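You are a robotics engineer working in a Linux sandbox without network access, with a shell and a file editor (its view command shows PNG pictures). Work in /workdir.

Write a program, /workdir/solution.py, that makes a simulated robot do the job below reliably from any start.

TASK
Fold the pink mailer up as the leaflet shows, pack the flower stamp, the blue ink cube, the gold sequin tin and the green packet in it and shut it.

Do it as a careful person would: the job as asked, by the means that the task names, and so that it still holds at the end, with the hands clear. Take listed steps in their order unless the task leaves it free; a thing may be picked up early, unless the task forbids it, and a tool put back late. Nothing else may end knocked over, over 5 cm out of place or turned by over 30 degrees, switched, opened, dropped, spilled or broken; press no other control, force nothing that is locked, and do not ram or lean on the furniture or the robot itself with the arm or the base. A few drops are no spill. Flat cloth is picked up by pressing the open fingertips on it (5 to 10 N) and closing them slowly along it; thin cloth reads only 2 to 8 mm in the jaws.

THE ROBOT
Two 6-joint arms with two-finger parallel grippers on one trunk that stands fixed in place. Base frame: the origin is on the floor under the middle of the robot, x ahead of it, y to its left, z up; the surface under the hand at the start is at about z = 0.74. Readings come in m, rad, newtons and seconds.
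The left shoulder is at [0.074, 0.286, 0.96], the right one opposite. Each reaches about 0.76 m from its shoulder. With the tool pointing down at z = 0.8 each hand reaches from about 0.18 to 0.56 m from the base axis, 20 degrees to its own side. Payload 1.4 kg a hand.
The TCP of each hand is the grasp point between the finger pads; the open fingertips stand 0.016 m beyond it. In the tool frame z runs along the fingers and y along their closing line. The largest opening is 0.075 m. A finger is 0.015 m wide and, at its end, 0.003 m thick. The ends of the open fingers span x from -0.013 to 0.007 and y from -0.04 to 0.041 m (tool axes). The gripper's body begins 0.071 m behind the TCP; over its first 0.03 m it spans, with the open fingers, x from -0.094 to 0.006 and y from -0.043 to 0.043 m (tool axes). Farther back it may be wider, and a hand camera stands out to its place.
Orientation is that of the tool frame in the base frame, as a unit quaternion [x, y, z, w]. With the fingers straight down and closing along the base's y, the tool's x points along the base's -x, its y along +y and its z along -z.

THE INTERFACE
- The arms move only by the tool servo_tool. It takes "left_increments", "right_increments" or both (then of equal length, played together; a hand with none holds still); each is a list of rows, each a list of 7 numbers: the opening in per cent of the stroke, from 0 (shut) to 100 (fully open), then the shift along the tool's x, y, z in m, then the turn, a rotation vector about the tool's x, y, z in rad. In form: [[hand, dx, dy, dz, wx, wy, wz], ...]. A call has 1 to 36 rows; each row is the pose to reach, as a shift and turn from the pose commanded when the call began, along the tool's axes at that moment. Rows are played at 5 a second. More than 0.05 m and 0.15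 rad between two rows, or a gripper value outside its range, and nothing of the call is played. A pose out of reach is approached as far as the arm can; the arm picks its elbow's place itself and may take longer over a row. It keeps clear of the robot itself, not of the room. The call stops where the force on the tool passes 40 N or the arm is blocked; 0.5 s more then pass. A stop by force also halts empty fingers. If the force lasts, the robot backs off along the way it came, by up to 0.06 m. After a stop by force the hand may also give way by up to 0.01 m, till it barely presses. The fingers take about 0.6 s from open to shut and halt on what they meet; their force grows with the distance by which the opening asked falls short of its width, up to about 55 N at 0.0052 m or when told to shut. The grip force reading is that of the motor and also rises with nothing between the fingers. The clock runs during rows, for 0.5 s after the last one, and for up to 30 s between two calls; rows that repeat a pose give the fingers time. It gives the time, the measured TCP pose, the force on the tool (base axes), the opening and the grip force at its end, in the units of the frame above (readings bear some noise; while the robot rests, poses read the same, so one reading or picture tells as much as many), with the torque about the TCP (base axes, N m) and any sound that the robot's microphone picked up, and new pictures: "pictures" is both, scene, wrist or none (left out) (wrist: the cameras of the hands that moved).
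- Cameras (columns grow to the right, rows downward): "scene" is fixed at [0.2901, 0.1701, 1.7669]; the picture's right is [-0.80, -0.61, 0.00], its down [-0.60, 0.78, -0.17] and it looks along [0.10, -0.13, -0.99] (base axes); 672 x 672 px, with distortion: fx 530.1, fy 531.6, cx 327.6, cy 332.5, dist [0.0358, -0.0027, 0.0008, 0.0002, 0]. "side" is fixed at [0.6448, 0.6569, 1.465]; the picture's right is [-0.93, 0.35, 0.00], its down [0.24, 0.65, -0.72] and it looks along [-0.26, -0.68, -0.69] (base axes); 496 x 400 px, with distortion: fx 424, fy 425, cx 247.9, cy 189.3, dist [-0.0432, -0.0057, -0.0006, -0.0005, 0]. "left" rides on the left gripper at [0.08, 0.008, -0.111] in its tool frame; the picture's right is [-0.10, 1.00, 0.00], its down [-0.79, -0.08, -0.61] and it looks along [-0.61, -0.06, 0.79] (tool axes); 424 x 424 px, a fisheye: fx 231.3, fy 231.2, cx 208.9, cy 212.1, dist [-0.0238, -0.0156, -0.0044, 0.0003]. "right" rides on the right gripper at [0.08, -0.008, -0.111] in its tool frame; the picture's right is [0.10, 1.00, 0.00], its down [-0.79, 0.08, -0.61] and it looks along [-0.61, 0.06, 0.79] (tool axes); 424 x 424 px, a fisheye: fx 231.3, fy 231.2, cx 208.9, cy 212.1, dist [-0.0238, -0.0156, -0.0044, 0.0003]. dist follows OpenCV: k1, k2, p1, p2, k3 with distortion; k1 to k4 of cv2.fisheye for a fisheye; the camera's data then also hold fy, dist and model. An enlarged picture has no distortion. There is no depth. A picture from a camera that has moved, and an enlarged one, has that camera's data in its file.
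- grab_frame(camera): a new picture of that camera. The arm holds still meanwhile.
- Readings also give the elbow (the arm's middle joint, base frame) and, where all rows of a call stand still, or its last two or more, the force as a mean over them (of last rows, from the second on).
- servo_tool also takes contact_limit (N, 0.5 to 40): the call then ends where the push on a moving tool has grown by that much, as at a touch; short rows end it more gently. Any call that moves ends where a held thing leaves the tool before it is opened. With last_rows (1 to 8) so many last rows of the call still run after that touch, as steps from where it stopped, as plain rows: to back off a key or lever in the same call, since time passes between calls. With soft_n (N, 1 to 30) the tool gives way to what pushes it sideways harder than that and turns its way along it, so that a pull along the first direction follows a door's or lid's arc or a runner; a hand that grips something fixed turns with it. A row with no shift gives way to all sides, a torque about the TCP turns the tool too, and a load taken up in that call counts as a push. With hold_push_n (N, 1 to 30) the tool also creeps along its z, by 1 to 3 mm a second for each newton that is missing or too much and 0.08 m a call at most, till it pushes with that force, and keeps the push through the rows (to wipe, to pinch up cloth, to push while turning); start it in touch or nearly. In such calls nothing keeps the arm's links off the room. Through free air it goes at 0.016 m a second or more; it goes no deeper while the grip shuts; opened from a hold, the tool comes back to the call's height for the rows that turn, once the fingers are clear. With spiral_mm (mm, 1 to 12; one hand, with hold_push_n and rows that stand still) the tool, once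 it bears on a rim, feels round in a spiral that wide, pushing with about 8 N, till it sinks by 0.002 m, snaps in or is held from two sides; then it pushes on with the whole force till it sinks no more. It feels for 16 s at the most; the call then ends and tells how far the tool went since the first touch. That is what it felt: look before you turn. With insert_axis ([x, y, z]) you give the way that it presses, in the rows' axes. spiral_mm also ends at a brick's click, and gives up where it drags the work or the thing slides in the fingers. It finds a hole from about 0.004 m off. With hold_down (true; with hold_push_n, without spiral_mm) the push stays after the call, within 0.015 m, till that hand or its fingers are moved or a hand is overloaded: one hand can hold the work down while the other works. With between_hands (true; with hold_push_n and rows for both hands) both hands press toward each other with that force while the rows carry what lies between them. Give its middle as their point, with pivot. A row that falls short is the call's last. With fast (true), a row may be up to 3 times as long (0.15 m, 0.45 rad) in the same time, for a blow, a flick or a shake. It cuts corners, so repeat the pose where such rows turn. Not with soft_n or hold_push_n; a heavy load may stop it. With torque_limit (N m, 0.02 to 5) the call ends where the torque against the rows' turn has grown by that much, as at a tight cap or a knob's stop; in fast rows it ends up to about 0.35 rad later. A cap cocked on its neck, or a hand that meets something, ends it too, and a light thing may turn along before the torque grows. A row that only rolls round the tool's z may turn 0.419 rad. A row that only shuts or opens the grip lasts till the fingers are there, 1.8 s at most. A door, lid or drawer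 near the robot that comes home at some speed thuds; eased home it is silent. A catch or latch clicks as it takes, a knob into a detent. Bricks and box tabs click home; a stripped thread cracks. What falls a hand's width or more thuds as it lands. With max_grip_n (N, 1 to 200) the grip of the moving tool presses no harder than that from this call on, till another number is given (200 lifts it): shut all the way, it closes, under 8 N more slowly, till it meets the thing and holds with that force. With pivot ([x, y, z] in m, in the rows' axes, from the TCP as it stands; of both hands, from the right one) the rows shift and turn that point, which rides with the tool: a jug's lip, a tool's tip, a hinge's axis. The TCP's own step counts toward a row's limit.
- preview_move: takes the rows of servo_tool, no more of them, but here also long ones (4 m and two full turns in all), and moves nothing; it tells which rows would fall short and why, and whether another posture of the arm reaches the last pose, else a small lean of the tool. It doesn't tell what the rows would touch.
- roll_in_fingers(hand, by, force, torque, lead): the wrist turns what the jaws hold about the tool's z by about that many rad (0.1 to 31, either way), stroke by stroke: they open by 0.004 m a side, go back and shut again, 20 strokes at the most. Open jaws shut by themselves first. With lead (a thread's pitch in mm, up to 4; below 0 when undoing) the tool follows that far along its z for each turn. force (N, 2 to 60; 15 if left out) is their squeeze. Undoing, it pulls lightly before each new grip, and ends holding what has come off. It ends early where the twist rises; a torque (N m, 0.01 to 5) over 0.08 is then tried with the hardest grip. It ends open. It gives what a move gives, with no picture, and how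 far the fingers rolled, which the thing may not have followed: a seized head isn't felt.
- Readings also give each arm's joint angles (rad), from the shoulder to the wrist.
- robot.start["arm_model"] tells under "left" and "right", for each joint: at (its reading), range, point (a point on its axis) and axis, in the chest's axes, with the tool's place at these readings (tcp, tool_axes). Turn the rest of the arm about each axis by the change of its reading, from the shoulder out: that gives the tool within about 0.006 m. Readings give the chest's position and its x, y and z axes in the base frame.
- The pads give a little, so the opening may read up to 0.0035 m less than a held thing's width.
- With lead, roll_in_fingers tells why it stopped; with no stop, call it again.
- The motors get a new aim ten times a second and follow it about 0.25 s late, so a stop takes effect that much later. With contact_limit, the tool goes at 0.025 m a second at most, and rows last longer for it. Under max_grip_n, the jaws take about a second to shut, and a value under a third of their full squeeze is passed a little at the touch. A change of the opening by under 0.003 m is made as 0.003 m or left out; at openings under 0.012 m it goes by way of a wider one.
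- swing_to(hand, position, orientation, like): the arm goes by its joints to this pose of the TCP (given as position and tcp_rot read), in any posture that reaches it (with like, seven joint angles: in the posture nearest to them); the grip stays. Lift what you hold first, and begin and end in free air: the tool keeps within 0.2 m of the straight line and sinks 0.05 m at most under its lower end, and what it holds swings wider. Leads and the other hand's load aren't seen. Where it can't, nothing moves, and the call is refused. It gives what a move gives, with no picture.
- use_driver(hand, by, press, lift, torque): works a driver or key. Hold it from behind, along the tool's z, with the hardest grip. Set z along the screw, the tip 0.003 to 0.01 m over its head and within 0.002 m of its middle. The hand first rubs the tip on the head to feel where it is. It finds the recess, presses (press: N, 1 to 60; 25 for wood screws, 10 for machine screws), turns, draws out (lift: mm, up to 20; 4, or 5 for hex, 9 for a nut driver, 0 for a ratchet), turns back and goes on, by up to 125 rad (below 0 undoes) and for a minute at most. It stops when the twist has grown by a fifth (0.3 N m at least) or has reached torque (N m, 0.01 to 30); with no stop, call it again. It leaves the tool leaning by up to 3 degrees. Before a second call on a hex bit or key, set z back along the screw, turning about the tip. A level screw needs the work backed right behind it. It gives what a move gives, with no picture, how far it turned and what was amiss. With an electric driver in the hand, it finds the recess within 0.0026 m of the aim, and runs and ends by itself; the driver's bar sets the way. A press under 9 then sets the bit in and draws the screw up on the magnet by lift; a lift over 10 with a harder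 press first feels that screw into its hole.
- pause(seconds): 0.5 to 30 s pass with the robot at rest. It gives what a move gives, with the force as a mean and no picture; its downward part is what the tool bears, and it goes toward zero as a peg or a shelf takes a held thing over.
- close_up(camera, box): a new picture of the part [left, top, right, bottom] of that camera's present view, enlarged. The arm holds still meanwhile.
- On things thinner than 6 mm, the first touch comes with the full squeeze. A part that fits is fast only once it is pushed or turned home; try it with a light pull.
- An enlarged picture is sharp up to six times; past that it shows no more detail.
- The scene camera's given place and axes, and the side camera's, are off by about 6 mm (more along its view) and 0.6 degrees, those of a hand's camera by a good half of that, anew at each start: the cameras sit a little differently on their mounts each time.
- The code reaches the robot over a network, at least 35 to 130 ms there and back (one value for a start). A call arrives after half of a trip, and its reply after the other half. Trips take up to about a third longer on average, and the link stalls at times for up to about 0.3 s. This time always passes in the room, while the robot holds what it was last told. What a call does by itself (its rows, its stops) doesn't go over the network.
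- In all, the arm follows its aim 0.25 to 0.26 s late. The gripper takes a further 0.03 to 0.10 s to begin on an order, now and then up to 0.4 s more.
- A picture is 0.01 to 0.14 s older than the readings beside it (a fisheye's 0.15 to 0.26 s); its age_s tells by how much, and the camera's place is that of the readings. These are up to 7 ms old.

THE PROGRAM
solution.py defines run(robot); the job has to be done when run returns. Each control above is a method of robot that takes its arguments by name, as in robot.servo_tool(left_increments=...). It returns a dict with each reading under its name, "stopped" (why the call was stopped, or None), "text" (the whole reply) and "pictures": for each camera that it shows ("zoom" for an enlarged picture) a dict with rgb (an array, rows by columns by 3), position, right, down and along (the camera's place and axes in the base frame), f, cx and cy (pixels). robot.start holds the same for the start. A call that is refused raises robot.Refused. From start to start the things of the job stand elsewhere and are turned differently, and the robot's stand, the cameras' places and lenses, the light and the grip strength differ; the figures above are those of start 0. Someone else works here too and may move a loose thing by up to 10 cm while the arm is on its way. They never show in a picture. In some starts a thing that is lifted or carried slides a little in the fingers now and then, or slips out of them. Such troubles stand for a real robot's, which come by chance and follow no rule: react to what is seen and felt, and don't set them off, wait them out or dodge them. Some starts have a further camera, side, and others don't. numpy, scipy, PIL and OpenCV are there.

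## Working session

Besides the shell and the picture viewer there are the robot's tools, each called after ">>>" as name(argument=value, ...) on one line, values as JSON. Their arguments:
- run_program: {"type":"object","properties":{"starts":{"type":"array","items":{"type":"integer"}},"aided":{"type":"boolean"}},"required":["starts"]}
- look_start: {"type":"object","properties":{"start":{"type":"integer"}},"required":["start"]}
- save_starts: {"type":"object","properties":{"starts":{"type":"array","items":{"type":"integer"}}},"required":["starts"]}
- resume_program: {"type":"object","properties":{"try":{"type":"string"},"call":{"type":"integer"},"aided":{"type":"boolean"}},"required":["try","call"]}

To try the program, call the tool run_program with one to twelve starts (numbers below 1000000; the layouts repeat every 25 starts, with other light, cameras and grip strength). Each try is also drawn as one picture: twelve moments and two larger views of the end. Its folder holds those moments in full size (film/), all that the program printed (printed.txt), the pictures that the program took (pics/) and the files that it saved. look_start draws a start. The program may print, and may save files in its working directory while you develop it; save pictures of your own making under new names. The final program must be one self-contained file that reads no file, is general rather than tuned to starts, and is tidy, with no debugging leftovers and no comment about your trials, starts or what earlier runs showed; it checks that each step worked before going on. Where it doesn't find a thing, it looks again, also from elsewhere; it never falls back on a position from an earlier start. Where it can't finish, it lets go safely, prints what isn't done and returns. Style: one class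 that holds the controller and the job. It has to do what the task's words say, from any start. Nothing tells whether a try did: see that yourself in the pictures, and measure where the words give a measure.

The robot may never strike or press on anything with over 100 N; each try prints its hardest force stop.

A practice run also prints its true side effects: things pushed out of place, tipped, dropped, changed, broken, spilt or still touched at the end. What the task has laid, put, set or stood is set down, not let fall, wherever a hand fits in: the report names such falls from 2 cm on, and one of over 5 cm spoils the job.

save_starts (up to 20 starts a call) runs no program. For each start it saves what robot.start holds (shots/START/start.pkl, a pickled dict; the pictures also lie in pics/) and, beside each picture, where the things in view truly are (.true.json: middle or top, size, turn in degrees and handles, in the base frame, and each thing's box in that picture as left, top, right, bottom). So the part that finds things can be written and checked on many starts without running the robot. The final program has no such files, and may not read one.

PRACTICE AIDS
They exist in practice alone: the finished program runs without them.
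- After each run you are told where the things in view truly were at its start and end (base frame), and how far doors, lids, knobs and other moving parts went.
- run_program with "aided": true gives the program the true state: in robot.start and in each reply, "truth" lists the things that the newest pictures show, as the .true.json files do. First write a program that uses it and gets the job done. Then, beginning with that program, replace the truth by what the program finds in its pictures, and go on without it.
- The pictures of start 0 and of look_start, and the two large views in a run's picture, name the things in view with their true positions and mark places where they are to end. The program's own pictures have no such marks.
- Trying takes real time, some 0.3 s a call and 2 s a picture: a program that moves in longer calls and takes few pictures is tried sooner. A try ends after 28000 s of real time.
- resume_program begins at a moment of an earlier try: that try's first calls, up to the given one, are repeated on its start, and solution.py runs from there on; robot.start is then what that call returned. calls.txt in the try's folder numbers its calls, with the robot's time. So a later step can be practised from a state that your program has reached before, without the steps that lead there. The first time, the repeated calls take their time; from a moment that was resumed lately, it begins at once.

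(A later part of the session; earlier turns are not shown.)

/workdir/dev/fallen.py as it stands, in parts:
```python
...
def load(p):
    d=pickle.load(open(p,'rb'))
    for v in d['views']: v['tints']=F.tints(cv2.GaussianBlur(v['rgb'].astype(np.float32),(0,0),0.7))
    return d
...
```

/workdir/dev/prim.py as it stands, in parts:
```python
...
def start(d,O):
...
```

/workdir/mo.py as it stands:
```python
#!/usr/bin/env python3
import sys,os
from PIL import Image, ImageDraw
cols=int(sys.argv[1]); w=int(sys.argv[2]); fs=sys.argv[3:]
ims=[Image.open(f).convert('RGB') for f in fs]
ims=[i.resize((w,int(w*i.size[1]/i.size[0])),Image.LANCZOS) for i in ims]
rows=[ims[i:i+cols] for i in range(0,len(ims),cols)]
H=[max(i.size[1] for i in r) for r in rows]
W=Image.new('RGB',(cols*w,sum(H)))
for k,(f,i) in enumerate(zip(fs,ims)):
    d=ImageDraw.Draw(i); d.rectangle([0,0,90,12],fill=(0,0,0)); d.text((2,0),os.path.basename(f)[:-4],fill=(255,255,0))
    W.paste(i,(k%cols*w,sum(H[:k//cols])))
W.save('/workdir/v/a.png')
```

>>> run_program(starts=[5020,5022,5023,6020,6022,6023], aided=true)

```text
start 5020: the program ran to its end; ended at 899 s after 561 calls; force stops 0; side effects: none; picture: runs/139_start5020/film.png
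truly, at the start (base frame, m): pink mailer middle [0.394, 0.186, 0.741], turned -63.0 degrees; flower stamp middle [0.416, -0.323, 0.757], turned 40.0 degrees; pink mailer inside top [0.397, 0.188, 0.743], turned -63.0 degrees; blue ink cube middle [0.376, -0.262, 0.757], turned 26.0 degrees; gold sequin tin middle [0.335, -0.201, 0.757], turned 34.0 degrees; green packet middle [0.294, -0.14, 0.757], turned 38.0 degrees; pink mailer right front ear middle [0.368, 0.035, 0.741], turned to -0.0 degrees (shut 90.0, open 0.0); pink mailer front wall middle [0.311, 0.143, 0.741], turned to 0.0 degrees (shut 90.0, open 0.0); pink mailer right outer wall middle [0.453, 0.07, 0.741], turned to 0.0 degrees (shut 90.0, open 0.0); pink mailer right wall top middle [0.469, 0.039, 0.741], turned to 0.0 degrees (shut 90.0, open 0.0); pink mailer right inner wall middle [0.485, 0.009, 0.741], turned to 0.0 degrees (shut 90.0, open 0.0); pink mailer left front ear middle [0.256, 0.252, 0.741], turned to -0.0 degrees (shut 90.0, open 0.0); swap goods board middle [0.355, -0.231, 0.744], turned 34.0 degrees; pink mailer right back ear middle [0.531, 0.119, 0.741], turned to 0.0 degrees (shut 90.0, open 0.0); pink mailer back wall middle [0.477, 0.229, 0.741], turned to -0.0 degrees (shut 90.0, open 0.0); pink mailer left outer wall middle [0.334, 0.301, 0.741], turned to 0.0 degrees (shut 90.0, open 0.0)
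truly, at the end (base frame, m): pink mailer middle [0.421, 0.073, 0.741], turned -83.0 degrees; pink mailer inside top [0.425, 0.073, 0.743], turned -83.0 degrees; gold sequin tin middle [0.394, 0.103, 0.751], turned 51.0 degrees; green packet middle [0.406, 0.035, 0.751], turned 6.0 degrees; pink mailer right wall top middle [0.433, -0.022, 0.805], turned to 88.4 degrees (shut 90.0, open 0.0); pink mailer left wall top middle [0.409, 0.167, 0.804], turned to 92.3 degrees (shut 90.0, open 0.0); pink mailer right outer wall middle [0.434, -0.025, 0.773], turned to 89.6 degrees (shut 90.0, open 0.0); pink mailer left outer wall middle [0.409, 0.17, 0.773], turned to 89.6 degrees (shut 90.0, open 0.0); pink mailer right front ear middle [0.399, -0.026, 0.772], turned to 89.5 degrees (shut 90.0, open 0.0); pink mailer right lid wing middle [0.433, -0.014, 0.779], turned to 89.1 degrees (shut 90.0, open 0.0); pink mailer right inner wall middle [0.433, -0.018, 0.774], turned to 91.0 degrees (shut 90.0, open 0.0); pink mailer left lid wing middle [0.411, 0.159, 0.779], turned to 89.5 degrees (shut 90.0, open 0.0); pink mailer left inner wall middle [0.41, 0.163, 0.773], turned to 87.1 degrees (shut 90.0, open 0.0); pink mailer left front ear middle [0.376, 0.163, 0.772], turned to 89.5 degrees (shut 90.0, open 0.0); pink mailer left back ear middle [0.443, 0.171, 0.771], turned to 89.6 degrees (shut 90.0, open 0.0); pink mailer right back ear middle [0.467, -0.018, 0.771], turned to 89.5 degrees (shut 90.0, open 0.0)
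truly, parts that move: pink mailer right front ear turns from 90 (shut) to 0 (open) degrees: -0 at the start, -72 to 154 on the way, 89.5 at the end; pink mailer front wall turns from 90 (shut) to 0 (open) degrees: 0 at the start, 0 to 159.1 on the way, 89.6 at the end; pink mailer right outer wall turns from 90 (shut) to 0 (open) degrees: 0 at the start, -11.5 to 90.4 on the way, 89.6 at the end; pink mailer right wall top turns from 90 (shut) to 0 (open) degrees: 0 at the start, -0.3 to 98.2 on the way, 88.4 at the end; pink mailer right inner wall turns from 90 (shut) to 0 (open) degrees: 0 at the start, 0 to 110.7 on the way, 91 at the end; pink mailer left front ear turns from 90 (shut) to 0 (open) degrees: -0 at the start, -72 to 155.4 on the way, 89.5 at the end; pink mailer right back ear turns from 90 (shut) to 0 (open) degrees: 0 at the start, -70.2 to 147.3 on the way, 89.5 at the end; pink mailer back wall turns from 90 (shut) to 0 (open) degrees: -0 at the start, -0.1 to 92.2 on the way, 90.8 at the end
Trouble with packing the blue ink cube: the right hand does not hold the good.
ALL DONE

start 5022: the program ran to its end; ended at 778 s after 503 calls; force stops 0; side effects: none; picture: runs/139_start5022/film.png
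truly, at the start (base frame, m): pink mailer middle [0.279, 0.158, 0.741], turned -56.0 degrees; flower stamp middle [0.436, -0.4, 0.757], turned -6.0 degrees; pink mailer inside top [0.282, 0.16, 0.743], turned -56.0 degrees; blue ink cube middle [0.451, -0.329, 0.757], turned -20.0 degrees; gold sequin tin middle [0.466, -0.256, 0.757], turned -12.0 degrees; green packet middle [0.481, -0.185, 0.757], turned -8.0 degrees; pink mailer right front ear middle [0.271, 0.005, 0.741], turned to -0.0 degrees (shut 90.0, open 0.0); pink mailer right outer wall middle [0.352, 0.05, 0.741], turned to 0.0 degrees (shut 90.0, open 0.0); pink mailer front wall middle [0.202, 0.106, 0.741], turned to 0.0 degrees (shut 90.0, open 0.0); swap goods board middle [0.458, -0.293, 0.744], turned -12.0 degrees; pink mailer right wall top middle [0.371, 0.021, 0.741], turned to 0.0 degrees (shut 90.0, open 0.0); pink mailer right inner wall middle [0.39, -0.007, 0.741], turned to 0.0 degrees (shut 90.0, open 0.0); pink mailer right back ear middle [0.423, 0.108, 0.741], turned to 0.0 degrees (shut 90.0, open 0.0); pink mailer back wall middle [0.356, 0.21, 0.741], turned to -0.0 degrees (shut 90.0, open 0.0); pink mailer left front ear middle [0.134, 0.208, 0.741], turned to -0.0 degrees (shut 90.0, open 0.0); pink mailer left outer wall middle [0.206, 0.266, 0.741], turned to 0.0 degrees (shut 90.0, open 0.0)
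truly, at the end (base frame, m): pink mailer middle [0.411, 0.067, 0.741], turned -82.0 degrees; pink mailer inside top [0.415, 0.068, 0.743], turned -82.0 degrees; blue ink cube middle [0.457, 0.039, 0.751], turned 8.0 degrees; green packet middle [0.399, 0.029, 0.751], turned 9.0 degrees; pink mailer right wall top middle [0.424, -0.027, 0.805], turned to 88.3 degrees (shut 90.0, open 0.0); pink mailer left wall top middle [0.398, 0.162, 0.804], turned to 90.4 degrees (shut 90.0, open 0.0); pink mailer right outer wall middle [0.424, -0.03, 0.773], turned to 89.6 degrees (shut 90.0, open 0.0); pink mailer left outer wall middle [0.397, 0.165, 0.773], turned to 89.6 degrees (shut 90.0, open 0.0); pink mailer right front ear middle [0.39, -0.032, 0.772], turned to 89.5 degrees (shut 90.0, open 0.0); pink mailer right lid wing middle [0.423, -0.019, 0.779], turned to 89.1 degrees (shut 90.0, open 0.0); pink mailer right inner wall middle [0.423, -0.023, 0.774], turned to 91.1 degrees (shut 90.0, open 0.0); pink mailer left inner wall middle [0.398, 0.158, 0.773], turned to 88.9 degrees (shut 90.0, open 0.0); pink mailer left lid wing middle [0.4, 0.153, 0.779], turned to 91.4 degrees (shut 90.0, open 0.0); pink mailer left back ear middle [0.431, 0.166, 0.771], turned to 89.6 degrees (shut 90.0, open 0.0); pink mailer right back ear middle [0.457, -0.022, 0.771], turned to 89.5 degrees (shut 90.0, open 0.0); swap goods board middle [0.458, -0.293, 0.744], turned -12.0 degrees
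truly, parts that move: pink mailer right front ear turns from 90 (shut) to 0 (open) degrees: -0 at the start, -59.5 to 153.6 on the way, 89.5 at the end; pink mailer right outer wall turns from 90 (shut) to 0 (open) degrees: 0 at the start, -12.8 to 90.4 on the way, 89.6 at the end; pink mailer front wall turns from 90 (shut) to 0 (open) degrees: 0 at the start, 0 to 155.2 on the way, 89.6 at the end; pink mailer right wall top turns from 90 (shut) to 0 (open) degrees: 0 at the start, -0.3 to 98.2 on the way, 88.3 at the end; pink mailer right inner wall turns from 90 (shut) to 0 (open) degrees: 0 at the start, 0 to 110.6 on the way, 91.1 at the end; pink mailer right back ear turns from 90 (shut) to 0 (open) degrees: 0 at the start, -69.3 to 147.2 on the way, 89.5 at the end; pink mailer back wall turns from 90 (shut) to 0 (open) degrees: -0 at the start, -0.1 to 92.2 on the way, 89.3 at the end; pink mailer left front ear turns from 90 (shut) to 0 (open) degrees: -0 at the start, -59.5 to 155 on the way, 89.5 at the end
ALL DONE

start 5023: the program ran to its end; ended at 876 s after 557 calls; force stops 0; side effects: none; picture: runs/139_start5023/film.png
truly, at the start (base frame, m): pink mailer middle [0.345, 0.214, 0.741], turned -87.0 degrees; flower stamp middle [0.494, -0.229, 0.757], turned 104.0 degrees; pink mailer inside top [0.349, 0.214, 0.743], turned -87.0 degrees; blue ink cube middle [0.422, -0.239, 0.757], turned 90.0 degrees; gold sequin tin middle [0.348, -0.249, 0.757], turned 98.0 degrees; green packet middle [0.276, -0.259, 0.757], turned 102.0 degrees; pink mailer right outer wall middle [0.352, 0.084, 0.741], turned to 0.0 degrees (shut 90.0, open 0.0); pink mailer right wall top middle [0.354, 0.049, 0.741], turned to 0.0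 degrees (shut 90.0, open 0.0); pink mailer right front ear middle [0.26, 0.086, 0.741], turned to -0.0 degrees (shut 90.0, open 0.0); pink mailer right inner wall middle [0.356, 0.015, 0.741], turned to 0.0 degrees (shut 90.0, open 0.0); swap goods board middle [0.385, -0.244, 0.744], turned 98.0 degrees; pink mailer right back ear middle [0.443, 0.096, 0.741], turned to 0.0 degrees (shut 90.0, open 0.0); pink mailer front wall middle [0.253, 0.209, 0.741], turned to 0.0 degrees (shut 90.0, open 0.0); pink mailer back wall middle [0.438, 0.219, 0.741], turned to -0.0 degrees (shut 90.0, open 0.0); pink mailer right lid wing middle [0.536, 0.113, 0.741], turned to 0.0 degrees (shut 90.0, open 0.0); pink mailer lid middle [0.529, 0.224, 0.741], turned to -0.0 degrees (shut 90.0, open 0.0)
truly, at the end (base frame, m): pink mailer middle [0.426, 0.07, 0.741], turned -84.0 degrees; flower stamp middle [0.461, 0.107, 0.751], turned 97.0 degrees; pink mailer inside top [0.43, 0.07, 0.743], turned -84.0 degrees; blue ink cube middle [0.471, 0.04, 0.751], turned 96.0 degrees; gold sequin tin middle [0.396, 0.101, 0.751], turned 93.0 degrees; green packet middle [0.401, 0.031, 0.751], turned 97.0 degrees; pink mailer left wall top middle [0.417, 0.165, 0.804], turned to 91.4 degrees (shut 90.0, open 0.0); pink mailer left outer wall middle [0.416, 0.168, 0.773], turned to 89.6 degrees (shut 90.0, open 0.0); pink mailer right wall top middle [0.435, -0.025, 0.805], turned to 88.3 degrees (shut 90.0, open 0.0); pink mailer left front ear middle [0.382, 0.161, 0.772], turned to 89.5 degrees (shut 90.0, open 0.0); pink mailer left lid wing middle [0.418, 0.156, 0.779], turned to 90.1 degrees (shut 90.0, open 0.0); pink mailer left inner wall middle [0.417, 0.161, 0.773], turned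 to 88.0 degrees (shut 90.0, open 0.0); pink mailer left back ear middle [0.45, 0.168, 0.771], turned to 89.6 degrees (shut 90.0, open 0.0); pink mailer right outer wall middle [0.436, -0.028, 0.773], turned to 89.6 degrees (shut 90.0, open 0.0); pink mailer right lid wing middle [0.435, -0.017, 0.779], turned to 89.2 degrees (shut 90.0, open 0.0); pink mailer right inner wall middle [0.435, -0.021, 0.774], turned to 91.0 degrees (shut 90.0, open 0.0)
truly, parts that move: pink mailer right outer wall turns from 90 (shut) to 0 (open) degrees: 0 at the start, -13 to 90.4 on the way, 89.6 at the end; pink mailer right wall top turns from 90 (shut) to 0 (open) degrees: 0 at the start, -0.2 to 99.3 on the way, 88.3 at the end; pink mailer right front ear turns from 90 (shut) to 0 (open) degrees: -0 at the start, -64.6 to 155.1 on the way, 89.5 at the end; pink mailer right inner wall turns from 90 (shut) to 0 (open) degrees: 0 at the start, 0 to 110.9 on the way, 91 at the end; pink mailer right back ear turns from 90 (shut) to 0 (open) degrees: 0 at the start, -70.2 to 147.7 on the way, 89.5 at the end; pink mailer front wall turns from 90 (shut) to 0 (open) degrees: 0 at the start, 0 to 156.8 on the way, 89.6 at the end; pink mailer back wall turns from 90 (shut) to 0 (open) degrees: -0 at the start, -0.1 to 92.2 on the way, 89.3 at the end; pink mailer right lid wing turns from 90 (shut) to 0 (open) degrees: 0 at the start, 0 to 152.9 on the way, 89.2 at the end
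Trouble with packing the flower stamp: the right hand does not hold the good.
ALL DONE

start 6020: the program ran to its end; ended at 817 s after 519 calls; force stops 0; side effects: none; picture: runs/139_start6020/film.png
truly, at the start (base frame, m): pink mailer middle [0.394, 0.186, 0.741], turned -63.0 degrees; flower stamp middle [0.416, -0.323, 0.757], turned 40.0 degrees; pink mailer inside top [0.397, 0.188, 0.743], turned -63.0 degrees; blue ink cube middle [0.376, -0.262, 0.757], turned 26.0 degrees; gold sequin tin middle [0.335, -0.201, 0.757], turned 34.0 degrees; green packet middle [0.294, -0.14, 0.757], turned 38.0 degrees; pink mailer right front ear middle [0.368, 0.035, 0.741], turned to -0.0 degrees (shut 90.0, open 0.0); pink mailer front wall middle [0.311, 0.143, 0.741], turned to 0.0 degrees (shut 90.0, open 0.0); pink mailer right outer wall middle [0.453, 0.07, 0.741], turned to 0.0 degrees (shut 90.0, open 0.0); swap goods board middle [0.355, -0.231, 0.744], turned 34.0 degrees; pink mailer right wall top middle [0.469, 0.039, 0.741], turned to 0.0 degrees (shut 90.0, open 0.0); pink mailer left front ear middle [0.256, 0.252, 0.741], turned to -0.0 degrees (shut 90.0, open 0.0); pink mailer right inner wall middle [0.485, 0.009, 0.741], turned to 0.0 degrees (shut 90.0, open 0.0); pink mailer left outer wall middle [0.334, 0.301, 0.741], turned to 0.0 degrees (shut 90.0, open 0.0); pink mailer right back ear middle [0.531, 0.119, 0.741], turned to 0.0 degrees (shut 90.0, open 0.0); pink mailer back wall middle [0.477, 0.229, 0.741], turned to -0.0 degrees (shut 90.0, open 0.0)
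truly, at the end (base frame, m): pink mailer middle [0.411, 0.076, 0.741], turned -85.0 degrees; flower stamp middle [0.439, 0.113, 0.751], turned 5.0 degrees; pink mailer inside top [0.415, 0.076, 0.743], turned -85.0 degrees; blue ink cube middle [0.455, 0.044, 0.751], turned 4.0 degrees; gold sequin tin middle [0.384, 0.107, 0.751], turned 18.0 degrees; green packet middle [0.394, 0.038, 0.751], turned 3.0 degrees; pink mailer right wall top middle [0.42, -0.019, 0.805], turned to 88.0 degrees (shut 90.0, open 0.0); pink mailer left wall top middle [0.402, 0.17, 0.804], turned to 91.0 degrees (shut 90.0, open 0.0); pink mailer right outer wall middle [0.42, -0.022, 0.773], turned to 89.6 degrees (shut 90.0, open 0.0); pink mailer left outer wall middle [0.402, 0.174, 0.773], turned to 89.6 degrees (shut 90.0, open 0.0); pink mailer right inner wall middle [0.42, -0.015, 0.774], turned to 91.3 degrees (shut 90.0, open 0.0); pink mailer right lid wing middle [0.42, -0.011, 0.779], turned to 90.5 degrees (shut 90.0, open 0.0); pink mailer right front ear middle [0.386, -0.022, 0.772], turned to 89.5 degrees (shut 90.0, open 0.0); pink mailer left lid wing middle [0.404, 0.163, 0.779], turned to 89.5 degrees (shut 90.0, open 0.0); pink mailer left front ear middle [0.368, 0.167, 0.772], turned to 89.5 degrees (shut 90.0, open 0.0); pink mailer left inner wall middle [0.403, 0.167, 0.773], turned to 88.4 degrees (shut 90.0, open 0.0)
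truly, parts that move: pink mailer right front ear turns from 90 (shut) to 0 (open) degrees: -0 at the start, -67.7 to 153.6 on the way, 89.5 at the end; pink mailer front wall turns from 90 (shut) to 0 (open) degrees: 0 at the start, 0 to 157.7 on the way, 89.7 at the end; pink mailer right outer wall turns from 90 (shut) to 0 (open) degrees: 0 at the start, -13.2 to 90.4 on the way, 89.6 at the end; pink mailer right wall top turns from 90 (shut) to 0 (open) degrees: 0 at the start, -0.3 to 98.4 on the way, 88 at the end; pink mailer left front ear turns from 90 (shut) to 0 (open) degrees: -0 at the start, -67.7 to 157.2 on the way, 89.5 at the end; pink mailer right inner wall turns from 90 (shut) to 0 (open) degrees: 0 at the start, 0 to 110.3 on the way, 91.3 at the end; pink mailer left outer wall turns from 90 (shut) to 0 (open) degrees: 0 at the start, 0 to 90.4 on the way, 89.6 at the end; pink mailer right back ear turns from 90 (shut) to 0 (open) degrees: 0 at the start, -71.3 to 148.6 on the way, 89.6 at the end
ALL DONE

start 6022: the program ran to its end; ended at 823 s after 513 calls; force stops 0; side effects: none; picture: runs/139_start6022/film.png
truly, at the start (base frame, m): pink mailer middle [0.279, 0.158, 0.741], turned -56.0 degrees; flower stamp middle [0.436, -0.4, 0.757], turned -6.0 degrees; pink mailer inside top [0.282, 0.16, 0.743], turned -56.0 degrees; blue ink cube middle [0.451, -0.329, 0.757], turned -20.0 degrees; gold sequin tin middle [0.466, -0.256, 0.757], turned -12.0 degrees; green packet middle [0.481, -0.185, 0.757], turned -8.0 degrees; pink mailer right front ear middle [0.271, 0.005, 0.741], turned to -0.0 degrees (shut 90.0, open 0.0); pink mailer right outer wall middle [0.352, 0.05, 0.741], turned to 0.0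 degrees (shut 90.0, open 0.0); pink mailer right wall top middle [0.371, 0.021, 0.741], turned to 0.0 degrees (shut 90.0, open 0.0); pink mailer front wall middle [0.202, 0.106, 0.741], turned to 0.0 degrees (shut 90.0, open 0.0); pink mailer right inner wall middle [0.39, -0.007, 0.741], turned to 0.0 degrees (shut 90.0, open 0.0); pink mailer right back ear middle [0.423, 0.108, 0.741], turned to 0.0 degrees (shut 90.0, open 0.0); swap goods board middle [0.458, -0.293, 0.744], turned -12.0 degrees; pink mailer back wall middle [0.356, 0.21, 0.741], turned to -0.0 degrees (shut 90.0, open 0.0); pink mailer left front ear middle [0.134, 0.208, 0.741], turned to -0.0 degrees (shut 90.0, open 0.0); pink mailer left outer wall middle [0.206, 0.266, 0.741], turned to 0.0 degrees (shut 90.0, open 0.0)
truly, at the end (base frame, m): pink mailer middle [0.413, 0.074, 0.741], turned -83.0 degrees; flower stamp middle [0.439, 0.111, 0.751], turned 6.0 degrees; pink mailer inside top [0.417, 0.075, 0.743], turned -83.0 degrees; blue ink cube middle [0.457, 0.045, 0.751], turned 6.0 degrees; gold sequin tin middle [0.383, 0.104, 0.751], turned -1.0 degrees; green packet middle [0.396, 0.036, 0.751], turned 7.0 degrees; pink mailer right wall top middle [0.423, -0.02, 0.805], turned to 89.1 degrees (shut 90.0, open 0.0); pink mailer left wall top middle [0.402, 0.169, 0.804], turned to 90.6 degrees (shut 90.0, open 0.0); pink mailer right outer wall middle [0.424, -0.024, 0.773], turned to 89.6 degrees (shut 90.0, open 0.0); pink mailer left outer wall middle [0.401, 0.172, 0.773], turned to 89.6 degrees (shut 90.0, open 0.0); pink mailer right front ear middle [0.389, -0.024, 0.772], turned to 89.5 degrees (shut 90.0, open 0.0); pink mailer right lid wing middle [0.423, -0.012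, 0.779], turned to 89.1 degrees (shut 90.0, open 0.0); pink mailer right inner wall middle [0.423, -0.017, 0.774], turned to 90.3 degrees (shut 90.0, open 0.0); pink mailer left lid wing middle [0.403, 0.161, 0.779], turned to 90.2 degrees (shut 90.0, open 0.0); pink mailer left inner wall middle [0.402, 0.165, 0.773], turned to 88.8 degrees (shut 90.0, open 0.0); pink mailer right back ear middle [0.457, -0.016, 0.771], turned to 89.5 degrees (shut 90.0, open 0.0)
truly, parts that move: pink mailer right front ear turns from 90 (shut) to 0 (open) degrees: -0 at the start, -62.1 to 155.1 on the way, 89.5 at the end; pink mailer right outer wall turns from 90 (shut) to 0 (open) degrees: 0 at the start, -13.7 to 90.4 on the way, 89.6 at the end; pink mailer right wall top turns from 90 (shut) to 0 (open) degrees: 0 at the start, -0.3 to 98.2 on the way, 89.1 at the end; pink mailer front wall turns from 90 (shut) to 0 (open) degrees: 0 at the start, 0 to 156 on the way, 89.7 at the end; pink mailer right inner wall turns from 90 (shut) to 0 (open) degrees: 0 at the start, 0 to 106.6 on the way, 90.3 at the end; pink mailer right back ear turns from 90 (shut) to 0 (open) degrees: 0 at the start, -69.4 to 146.9 on the way, 89.5 at the end; pink mailer back wall turns from 90 (shut) to 0 (open) degrees: -0 at the start, -0.1 to 92.2 on the way, 89.3 at the end; pink mailer left front ear turns from 90 (shut) to 0 (open) degrees: -0 at the start, -62.1 to 157.3 on the way, 89.5 at the end
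ALL DONE

start 6023: the program ran to its end; ended at 825 s after 529 calls; force stops 0; side effects: none; picture: runs/139_start6023/film.png
truly, at the start (base frame, m): pink mailer middle [0.345, 0.214, 0.741], turned -87.0 degrees; flower stamp middle [0.494, -0.229, 0.757], turned 104.0 degrees; pink mailer inside top [0.349, 0.214, 0.743], turned -87.0 degrees; blue ink cube middle [0.422, -0.239, 0.757], turned 90.0 degrees; gold sequin tin middle [0.348, -0.249, 0.757], turned 98.0 degrees; green packet middle [0.276, -0.259, 0.757], turned 102.0 degrees; pink mailer right front ear middle [0.26, 0.086, 0.741], turned to -0.0 degrees (shut 90.0, open 0.0); pink mailer right wall top middle [0.354, 0.049, 0.741], turned to 0.0 degrees (shut 90.0, open 0.0); pink mailer right outer wall middle [0.352, 0.084, 0.741], turned to 0.0 degrees (shut 90.0, open 0.0); pink mailer right inner wall middle [0.356, 0.015, 0.741], turned to 0.0 degrees (shut 90.0, open 0.0); swap goods board middle [0.385, -0.244, 0.744], turned 98.0 degrees; pink mailer front wall middle [0.253, 0.209, 0.741], turned to 0.0 degrees (shut 90.0, open 0.0); pink mailer right back ear middle [0.443, 0.096, 0.741], turned to 0.0 degrees (shut 90.0, open 0.0); pink mailer back wall middle [0.438, 0.219, 0.741], turned to -0.0 degrees (shut 90.0, open 0.0); pink mailer right lid wing middle [0.536, 0.113, 0.741], turned to 0.0 degrees (shut 90.0, open 0.0); pink mailer left front ear middle [0.247, 0.331, 0.741], turned to -0.0 degrees (shut 90.0, open 0.0)
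truly, at the end (base frame, m): pink mailer middle [0.429, 0.068, 0.741], turned -83.0 degrees; flower stamp middle [0.461, 0.106, 0.751], turned 96.0 degrees; pink mailer inside top [0.432, 0.069, 0.743], turned -83.0 degrees; blue ink cube middle [0.472, 0.039, 0.751], turned 96.0 degrees; gold sequin tin middle [0.397, 0.099, 0.751], turned 94.0 degrees; green packet middle [0.403, 0.029, 0.751], turned 98.0 degrees; pink mailer left wall top middle [0.417, 0.163, 0.804], turned to 92.9 degrees (shut 90.0, open 0.0); pink mailer left outer wall middle [0.417, 0.166, 0.773], turned to 89.6 degrees (shut 90.0, open 0.0); pink mailer left front ear middle [0.383, 0.159, 0.772], turned to 89.5 degrees (shut 90.0, open 0.0); pink mailer left inner wall middle [0.417, 0.159, 0.773], turned to 86.4 degrees (shut 90.0, open 0.0); pink mailer left lid wing middle [0.419, 0.154, 0.779], turned to 92.1 degrees (shut 90.0, open 0.0); pink mailer right wall top middle [0.44, -0.026, 0.805], turned to 87.3 degrees (shut 90.0, open 0.0); pink mailer left back ear middle [0.45, 0.167, 0.771], turned to 89.6 degrees (shut 90.0, open 0.0); pink mailer right outer wall middle [0.44, -0.029, 0.773], turned to 89.6 degrees (shut 90.0, open 0.0); pink mailer right front ear middle [0.406, -0.03, 0.772], turned to 89.5 degrees (shut 90.0, open 0.0); pink mailer right lid wing middle [0.44, -0.018, 0.779], turned to 89.1 degrees (shut 90.0, open 0.0)
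truly, parts that move: pink mailer right front ear turns from 90 (shut) to 0 (open) degrees: -0 at the start, -64 to 155 on the way, 89.5 at the end; pink mailer right wall top turns from 90 (shut) to 0 (open) degrees: 0 at the start, -0.3 to 99.3 on the way, 87.3 at the end; pink mailer right outer wall turns from 90 (shut) to 0 (open) degrees: 0 at the start, -11.2 to 90.4 on the way, 89.6 at the end; pink mailer right inner wall turns from 90 (shut) to 0 (open) degrees: 0 at the start, 0 to 111 on the way, 92 at the end; pink mailer front wall turns from 90 (shut) to 0 (open) degrees: 0 at the start, 0 to 156.6 on the way, 89.4 at the end; pink mailer right back ear turns from 90 (shut) to 0 (open) degrees: 0 at the start, -66.5 to 148.2 on the way, 89.5 at the end; pink mailer back wall turns from 90 (shut) to 0 (open) degrees: -0 at the start, -0.1 to 92.2 on the way, 89.3 at the end; pink mailer right lid wing turns from 90 (shut) to 0 (open) degrees: 0 at the start, 0 to 152.4 on the way, 89.1 at the end
ALL DONE
```

```bash
cd /workdir && for r in 135_start5020 135_start5023; do echo $r; grep -n "swing_to" runs/$r/calls.txt | tr '\n' ';'; echo; done; grep "^==" runs/139_start5020/log.txt | tail -9; grep "^==" runs/139_start5023/log.txt | tail -9; grep -c REACH runs/139_*/log.txt; ls runs/135_start5020/pics | tail -60 | grep png | tr '\n' ' '
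```

```text
135_start5020
2:2 3.0 s swing_to;3:3 3.9 s swing_to;422:422 665.9 s swing_to;427:427 672.9 s swing_to;
135_start5023
2:2 3.0 s swing_to;3:3 3.8 s swing_to;334:334 538.0 s swing_to;478:478 765.8 s swing_to;483:483 773.3 s swing_to;601:601 969.3 s swing_to;
== 8 the left wall @234 t=394.8 real=485
== 9 bringing the box near @280 t=468.3 real=571
== 10 packing the flower stamp @297 t=491.1 real=591
== 11 packing the blue ink cube @335 t=547.9 real=637
== 12 packing the gold sequin tin @413 t=657.5 real=737
== 13 packing the green packet @445 t=701.5 real=771
== 14 the right wing @477 t=745.3 real=806
== 15 the left wing @503 t=791.9 real=863
== 16 shutting the lid @518 t=821.4 real=896
== 8 the left wall @230 t=383.6 real=465
== 9 bringing the box near @276 t=456.5 real=547
== 10 packing the flower stamp @293 t=478.7 real=568
== 11 packing the blue ink cube @368 t=583.9 real=655
== 12 packing the gold sequin tin @406 t=636.9 real=700
== 13 packing the green packet @438 t=679.6 real=734
== 14 the right wing @470 t=721.9 real=768
== 15 the left wing @496 t=767.9 real=821
== 16 shutting the lid @511 t=797.2 real=853
runs/139_start5020/log.txt:0
runs/139_start5022/log.txt:0
runs/139_start5023/log.txt:0
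runs/139_start6020/log.txt:0
runs/139_start6022/log.txt:0
runs/139_start6023/log.txt:0
458_scene.png 459_left.png 460_right.png 463_scene.png 464_left.png 465_right.png 468_scene.png 472_right.png 478_scene.png 479_left.png 480_right.png 492_scene.png 495_scene.png 496_left.png 497_right.png 517_scene.png 518_left.png 519_right.png 532_scene.png 533_left.png 534_right.png 541_scene.png 542_left.png 543_right.png 551_scene.png 552_left.png 553_right.png 576_scene.png 577_left.png 578_right.png 
```

View /workdir/runs/135_start5020/film.png

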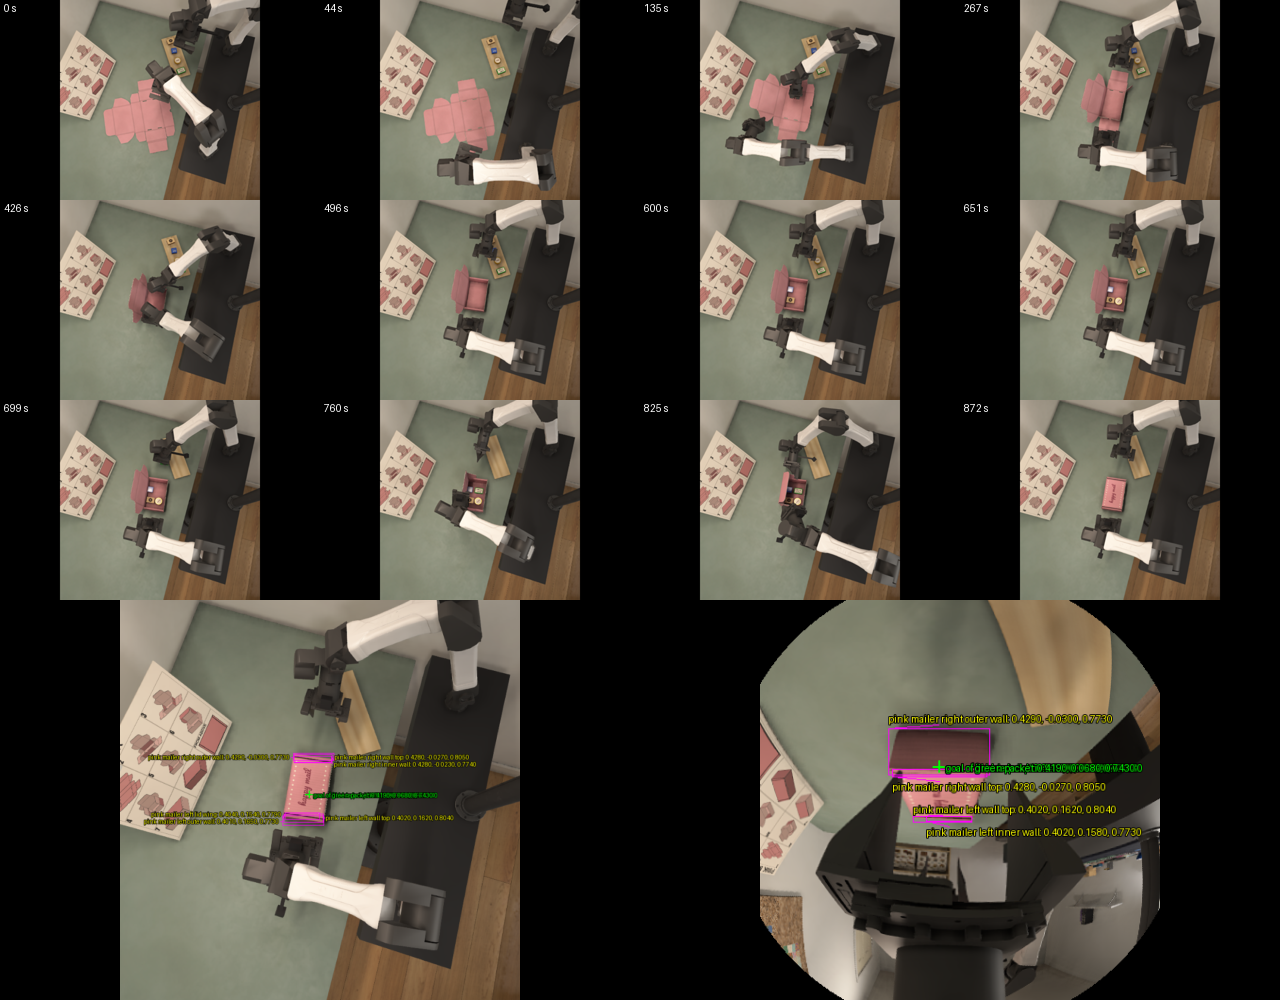

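```bash
cd /workdir && sed -n 400,424p runs/135_start5020/calls.txt | tr '\n' ';'; echo; ls runs/135_start5020/pics | grep png | awk -F_ '$1>=425 && $1<=475' | tr '\n' ' '; echo; sed -n 452,480p runs/135_start5023/calls.txt | tr '\n' ';'; echo; ls runs/135_start5023/pics | grep png | awk -F_ '$1>=470 && $1<=545' | tr '\n' ' '; echo; awk '/^== 13/,/^== 14/' runs/139_start5020/log.txt | cut -c1-190 | head -30
```

```text
400 638.5 s servo_tool;401 640.3 s servo_tool;402 643.1 s servo_tool;403 644.5 s pause;404 644.6 s grab_frame;405 645.8 s servo_tool;406 647.2 s pause;407 647.3 s grab_frame;408 647.5 s grab_frame;409 647.6 s grab_frame;410 649.1 s servo_tool;411 650.5 s pause;412 650.6 s grab_frame;413 651.8 s servo_tool;414 655.7 s servo_tool;415 657.1 s pause;416 657.2 s grab_frame;417 660.5 s servo_tool;418 661.9 s servo_tool;419 663.1 s servo_tool;420 664.1 s servo_tool;421 665.1 s servo_tool;422 665.9 s swing_to;423 667.4 s servo_tool;424 668.6 s servo_tool;
433_scene.png 436_scene.png 437_left.png 438_right.png 441_scene.png 445_right.png 458_scene.png 459_left.png 460_right.png 463_scene.png 464_left.png 465_right.png 468_scene.png 472_right.png 
452 734.0 s servo_tool;453 735.0 s servo_tool;454 736.0 s servo_tool;455 738.1 s servo_tool;456 739.6 s servo_tool;457 741.4 s servo_tool;458 744.4 s servo_tool;459 745.8 s pause;460 745.9 s grab_frame;461 747.0 s servo_tool;462 748.4 s pause;463 748.4 s grab_frame;464 748.5 s grab_frame;465 748.6 s grab_frame;466 750.0 s servo_tool;467 751.4 s pause;468 751.5 s grab_frame;469 752.6 s servo_tool;470 756.6 s servo_tool;471 758.0 s pause;472 758.1 s grab_frame;473 760.4 s servo_tool;474 761.8 s servo_tool;475 763.0 s servo_tool;476 764.0 s servo_tool;477 765.0 s servo_tool;478 765.8 s swing_to;479 767.1 s servo_tool;480 768.4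 s servo_tool;
472_right.png 478_scene.png 479_left.png 480_right.png 492_scene.png 495_scene.png 496_left.png 497_right.png 500_scene.png 504_right.png 517_scene.png 518_left.png 519_right.png 522_scene.png 523_left.png 524_right.png 527_scene.png 531_right.png 537_scene.png 538_left.png 539_right.png 
== 13 packing the green packet @445 t=701.5 real=771
#446 t=702.8 rest l tip=[ -3.7 201.2 127.7] err=[-0.8  0.9 -2.3] rot=0.1 F=[-0.5 -0.  -1.1] gap=74.7 G=0 q=[ -3  16 109  56  61 -86]
#446 t=702.8 rest r tip=[ -16.5 -200.1  130.4] err=[ 0.6 -0.5  0.5] rot=0.5 F=[-0.1  0.4  0. ] gap=75.0 G=0 q=[ 18  26  95  52  61 -77]
  look26 #450 share=0.85 box=[414.6  67.8   6.7] d=[ 2.6 -1.2 -0.3] tilt=0.0 lid=-20 LW=6/1
     all front=93 back=90 lid=-20 LFE=90/90 LBE=90 LO=90/90 LT=90/93 LI=90/87 LW=6/1 RFE=90/90 RBE=90 RO=90/90 RT=90/88 RI=90/91 3.3s
#451 t=706.0 rest l tip=[ -4.5 201.3 128.6] err=[-0.4  1.1 -1.4] rot=0.2 F=[-0.5 -0.7 -0.5] gap=74.7 G=0 q=[ -3  16 109  56  61 -86]
#451 t=706.0 rest r tip=[ -15.7 -200.7  130.4] err=[ 0.2 -1.1  0.4] rot=0.5 F=[ 0.   0.4 -0.2] gap=75.0 G=0 q=[ 18  26  95  52  61 -77]
   see green packet #453 scene 0.91 [ 294. -139.  749.] 40 h=17 d=[0. 1.] dyaw=2 foot=0.749 tilt=0 age=0 0.3s
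#454 t=708.7 rest l tip=[ -3.8 201.2 129.1] err=[ 0.3  1.  -0.9] rot=0.2 F=[-1.5 -0.5  0.2] gap=74.7 G=0 q=[ -3  16 109  56  61 -86]
#454 t=708.7 rest r tip=[ -15.7 -200.7  130.4] err=[ 0.2 -1.1  0.4] rot=0.5 F=[-0.9  0.3  0.4] gap=75.0 G=0 q=[ 18  26  95  52  61 -77]
#455 t=712.5 approach r tip=[-143.3 -192.1   90.5] err=[ 0.6 -0.7  1.3] rot=0.5 F=[-0.1 -0.5 -0.7] gap=75.0 G=0 q=[ 35   6 131  28  88  -8]
   see green packet #457 right 0.85 [ 297. -141.  749.] 40 h=17 d=[ 3. -1.] dyaw=2 foot=0.749 tilt=0 age=0 0.3s
#458 t=716.8 approach r tip=[-142.6 -192.9   14.1] err=[-1.4  1.   0.9] rot=0.2 F=[-0.1 -0.6  1.1] gap=75.0 G=0 q=[ 34  18 137   9  88  -7]
#459 t=721.2 carry r tip=[-141.8 -192.7   13.6] err=[-0.6  1.2  0.4] rot=0.1 F=[ 0.6 -0.7  1.7] gap=35.4 G=10 q=[ 34  19 137   9  88  -7]
#460 t=722.2 carry r tip=[-141.9 -193.4   42. ] err=[-0.7  0.5 -1.1] rot=0.2 F=[ 1.1 -0.  -0.1] gap=35.4 G=11 q=[ 34  13 135  17  88  -8]
#461 t=725.3 put_in r tip=[ -24.8 -218.5   45.4] err=[0.2 1.5 0.4] rot=0.4 F=[-0.7  0.1 -0.8] gap=35.4 G=11 q=[ 23  31 107  29  94  14]
  look27 #465 share=0.84 box=[414.3  67.6   7. ] d=[ 2.3 -1.4  0. ] tilt=0.0 
     all front=92 back=90 lid=-20 LFE=90 LBE=90 LO=90/90 LT=90/93 LI=90/87 LW=6/1 RFE=90/90 RBE=90/90 RO=90/90 RT=90/88 RI=90/91 5.3s
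#466 t=730.1 put_in r tip=[-12.  -34.5  96.9] err=[-1.  -0.5  1.8] rot=0.3 F=[-1.6 -0.5  0.4] gap=35.4 G=10 q=[44 48 64 56 99 34]
#467 t=731.7 put_in r tip=[-11.  -34.3  34.7] err=[-0.  -0.3  1.5] rot=0.2 F=[ 0.6  0.7 -0.1] gap=35.4 G=10 q=[44 52 71 45 99 34]
#468 t=733.1 set_down r tip=[-21.6 -33.9  19. ] err=[-0.6  0.1 -0.2] rot=0.2 F=[1.7 0.9 0.2] gap=35.4 G=10 q=[45 52 75 41 99 35]
#469 t=734.2 set_down r tip=[-21.  -33.5  13.2] err=[0.1 0.5 1.1] rot=0.2 F=[-0.4  0.3  1.4] gap=35.4 G=10 q=[45 53 75 41 99 35]
#470 t=735.2 set_down r tip=[-21.2 -33.8   7.9] err=[-0.2  0.2  0.7] rot=0.2 F=[-0.2 -1.   0.2] gap=35.4 G=11 q=[45 53 76 39 99 35]
#471 t=736.2 set_down r tip=[-21.6 -34.1   7.4] err=[-0.6 -0.1  3.2] rot=0.2 F=[-0.6 -0.4  1.7] gap=35.4 G=10 q=[45 53 76 39 99 35]
#472 t=738.0 set_down r tip=[-21.6 -34.1   6.3] err=[-0.6 -0.1  2.1] rot=0.2 F=[-0.6 -0.7  1.3] gap=44.4 G=0 q=[45 53 76 40 99 35]
#473 t=739.6 rise r tip=[-21.8 -34.4  98. ] err=[-0.8 -0.4 -2. ] rot=0.2 F=[ 0.4  0.1 -1. ] gap=44.4 G=0 q=[45 46 67 55 99 35]
#474 t=740.9 put_in r tip=[ -25.2 -100.4  114.7] err=[-0.2 -0.4 -0.3] rot=0.0 F=[ 1.   0.2 -0.7] gap=44.4 G=0 q=[38 35 82 50 97 28]
#475 t=743.9 rest l tip=[ -2.6 201.5 128.5] err=[ 0.3  1.3 -1.5] rot=0.2 F=[ 0.3  0.8 -0.5] gap=74.7 G=0 q=[ -3  16 109  56  61 -86]
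#475 t=743.9 rest r tip=[ -17.1 -199.2  129.8] err=[-0.1  0.3 -0.2] rot=0.3 F=[-1.4  0.9 -0.8] gap=72.5 G=0 q=[ 18  26  95  52  61 -77]
   see green packet #477 scene 0.93 [397.6  31.3 743. ] 5 h=17 d=[-0.4 -0.7] dyaw=-1 foot=0.743 tilt=0 age=0 0.3s
```

```bash
cd /workdir && cat > solution.py <<'E'
import numpy as np
def run(robot):
    t=robot.start["text"]; print(t[t.index("right_position"):][:1000])
    print(np.round(np.degrees(robot.start["arm_model"]["right"]["range"]))) if "arm_model" in robot.start else None
E
python3 -c "
import pickle,numpy as np
s=pickle.load(open('shots/0/start.pkl','rb')); print(np.round(np.degrees(s['arm_model']['right']['range'])).tolist())"; python3 mo.py 2 600 runs/135_start5020/pics/445_right.png runs/135_start5020/pics/472_right.png; awk '/^== 13/,/^== 14/' runs/139_start5023/log.txt | grep -E "approach|carry" | cut -c1-190
```

```text
[[-148.0, 173.0], [-88.0, 118.0], [0.0, 0.0], [2.0, 175.0], [-88.0, 88.0], [2.0, 178.0], [-118.0, 118.0]]
#448 t=690.7 approach r tip=[-178.7 -301.    83.4] err=[-0.2 -0.6 -1.3] rot=0.2 F=[0.5 0.  0.6] gap=73.3 G=0 q=[ 12  -4 141  32  92   0]
#451 t=694.7 approach r tip=[-183.3 -302.7   14.7] err=[ 0.1 -0.3  2. ] rot=0.2 F=[-0.2  0.  -0.2] gap=73.3 G=0 q=[ 12   9 149  11  92  -1]
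#452 t=697.9 carry r tip=[-183.3 -303.3   14.7] err=[ 0.1 -0.9  2. ] rot=0.2 F=[-0.7 -0.3 -0. ] gap=53.3 G=11 q=[ 12   9 149  11  92  -1]
#453 t=698.9 carry r tip=[-184.1 -303.6   42.7] err=[-0.8 -1.1 -0.1] rot=0.3 F=[-0.4  0.8 -0.7] gap=53.3 G=11 q=[ 12   2 146  20  92  -1]
```

>>> resume_program(try="135_start5020", call=417)

```text
start 5020: the program ran to its end; ended at 660 s after 0 calls; force stops 1, the hardest at 41 N; side effects: swap scraps is still touched; picture: runs/140_start5020/film.png
truly, at the start (base frame, m): pink mailer middle [0.394, 0.186, 0.741], turned -63.0 degrees; flower stamp middle [0.416, -0.323, 0.757], turned 40.0 degrees; pink mailer inside top [0.397, 0.188, 0.743], turned -63.0 degrees; blue ink cube middle [0.376, -0.262, 0.757], turned 26.0 degrees; gold sequin tin middle [0.335, -0.201, 0.757], turned 34.0 degrees; green packet middle [0.294, -0.14, 0.757], turned 38.0 degrees; pink mailer right front ear middle [0.368, 0.035, 0.741], turned to -0.0 degrees (shut 90.0, open 0.0); pink mailer front wall middle [0.311, 0.143, 0.741], turned to 0.0 degrees (shut 90.0, open 0.0); pink mailer right outer wall middle [0.453, 0.07, 0.741], turned to 0.0 degrees (shut 90.0, open 0.0); pink mailer right wall top middle [0.469, 0.039, 0.741], turned to 0.0 degrees (shut 90.0, open 0.0); pink mailer right inner wall middle [0.485, 0.009, 0.741], turned to 0.0 degrees (shut 90.0, open 0.0); pink mailer left front ear middle [0.256, 0.252, 0.741], turned to -0.0 degrees (shut 90.0, open 0.0); swap goods board middle [0.355, -0.231, 0.744], turned 34.0 degrees; pink mailer right back ear middle [0.531, 0.119, 0.741], turned to 0.0 degrees (shut 90.0, open 0.0); pink mailer back wall middle [0.477, 0.229, 0.741], turned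 to -0.0 degrees (shut 90.0, open 0.0); pink mailer left outer wall middle [0.334, 0.301, 0.741], turned to 0.0 degrees (shut 90.0, open 0.0)
truly, at the end (base frame, m): pink mailer middle [0.404, 0.065, 0.741], turned -82.0 degrees; flower stamp middle [0.43, 0.104, 0.751], turned 8.0 degrees; pink mailer inside top [0.408, 0.066, 0.743], turned -82.0 degrees; blue ink cube middle [0.45, 0.038, 0.751], turned 7.0 degrees; gold sequin tin middle [0.377, 0.096, 0.751], turned 60.0 degrees; green packet middle [0.326, -0.182, 0.757], turned 35.0 degrees; swap goods board middle [0.355, -0.231, 0.744], turned 34.0 degrees; pink mailer left lid wing middle [0.47, 0.186, 0.862], turned to 1.1 degrees (shut 90.0, open 0.0); pink mailer left wall top middle [0.391, 0.16, 0.804], turned to 91.5 degrees (shut 90.0, open 0.0); pink mailer right front ear middle [0.383, -0.033, 0.772], turned to 89.5 degrees (shut 90.0, open 0.0); pink mailer left outer wall middle [0.39, 0.163, 0.773], turned to 89.6 degrees (shut 90.0, open 0.0); pink mailer left inner wall middle [0.391, 0.156, 0.773], turned to 87.9 degrees (shut 90.0, open 0.0); pink mailer left back ear middle [0.425, 0.164, 0.772], turned to 89.5 degrees (shut 90.0, open 0.0); pink mailer left front ear middle [0.357, 0.155, 0.772], turned to 89.5 degrees (shut 90.0, open 0.0); pink mailer right outer wall middle [0.417, -0.032, 0.773], turned to 89.6 degrees (shut 90.0, open 0.0); pink mailer right wall top middle [0.417, -0.029, 0.805], turned to 87.9 degrees (shut 90.0, open 0.0)
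truly, parts that move: pink mailer right front ear turns from 90 (shut) to 0 (open) degrees: -0 at the start, -67.6 to 152.8 on the way, 89.5 at the end; pink mailer front wall turns from 90 (shut) to 0 (open) degrees: 0 at the start, 0 to 157.7 on the way, 90.1 at the end; pink mailer right outer wall turns from 90 (shut) to 0 (open) degrees: 0 at the start, -12.3 to 90.4 on the way, 89.6 at the end; pink mailer right wall top turns from 90 (shut) to 0 (open) degrees: 0 at the start, -0.3 to 98.9 on the way, 87.9 at the end; pink mailer right inner wall turns from 90 (shut) to 0 (open) degrees: 0 at the start, 0 to 111.3 on the way, 91.5 at the end; pink mailer left front ear turns from 90 (shut) to 0 (open) degrees: -0 at the start, -67.6 to 157.2 on the way, 89.5 at the end; pink mailer right back ear turns from 90 (shut) to 0 (open) degrees: 0 at the start, -71.3 to 147.6 on the way, 89.5 at the end; pink mailer back wall turns from 90 (shut) to 0 (open) degrees: -0 at the start, -0.1 to 92.2 on the way, 89.4 at the end
right_position: [0.2913, -0.1435, 0.7797]
right_tcp_rot: [-0.355, 0.926, 0.034, 0.123]
right_contact_force: [-0.2, 1.2, 4.4]
right_torque: [-0.14, -0.14, 0.04]
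right_finger_gap: 0.075
right_grasp_force: 0.1
right_joint angles: [0.611, 0.286, 0.0, 2.377, 0.22, 1.566, -0.12]
right_elbow: [0.138, -0.246, 1.213]
right joints allow a turn about the tool's z of: [2.269, -1.92]
chest position: [-0.0001, 0.0001, 0.96]
chest axes: [[1.0, 0.0, 0.0001], [0.0, 1.0, -0.0001], [-0.0001, 0.0001, 1.0]]
stops so far: 1, the hardest at 41 N
stopped in row 9 (right hand): the force on the tool passed its limit at 41 N (the readings are from after the stop); the commanded pose is now the measured one
[[-148.  173.]
 [ -88.  118.]
 [   0.    0.]
 [   2.  175.]
 [ -88.   88.]
 [   2.  178.]
 [-118.  118.]]
```

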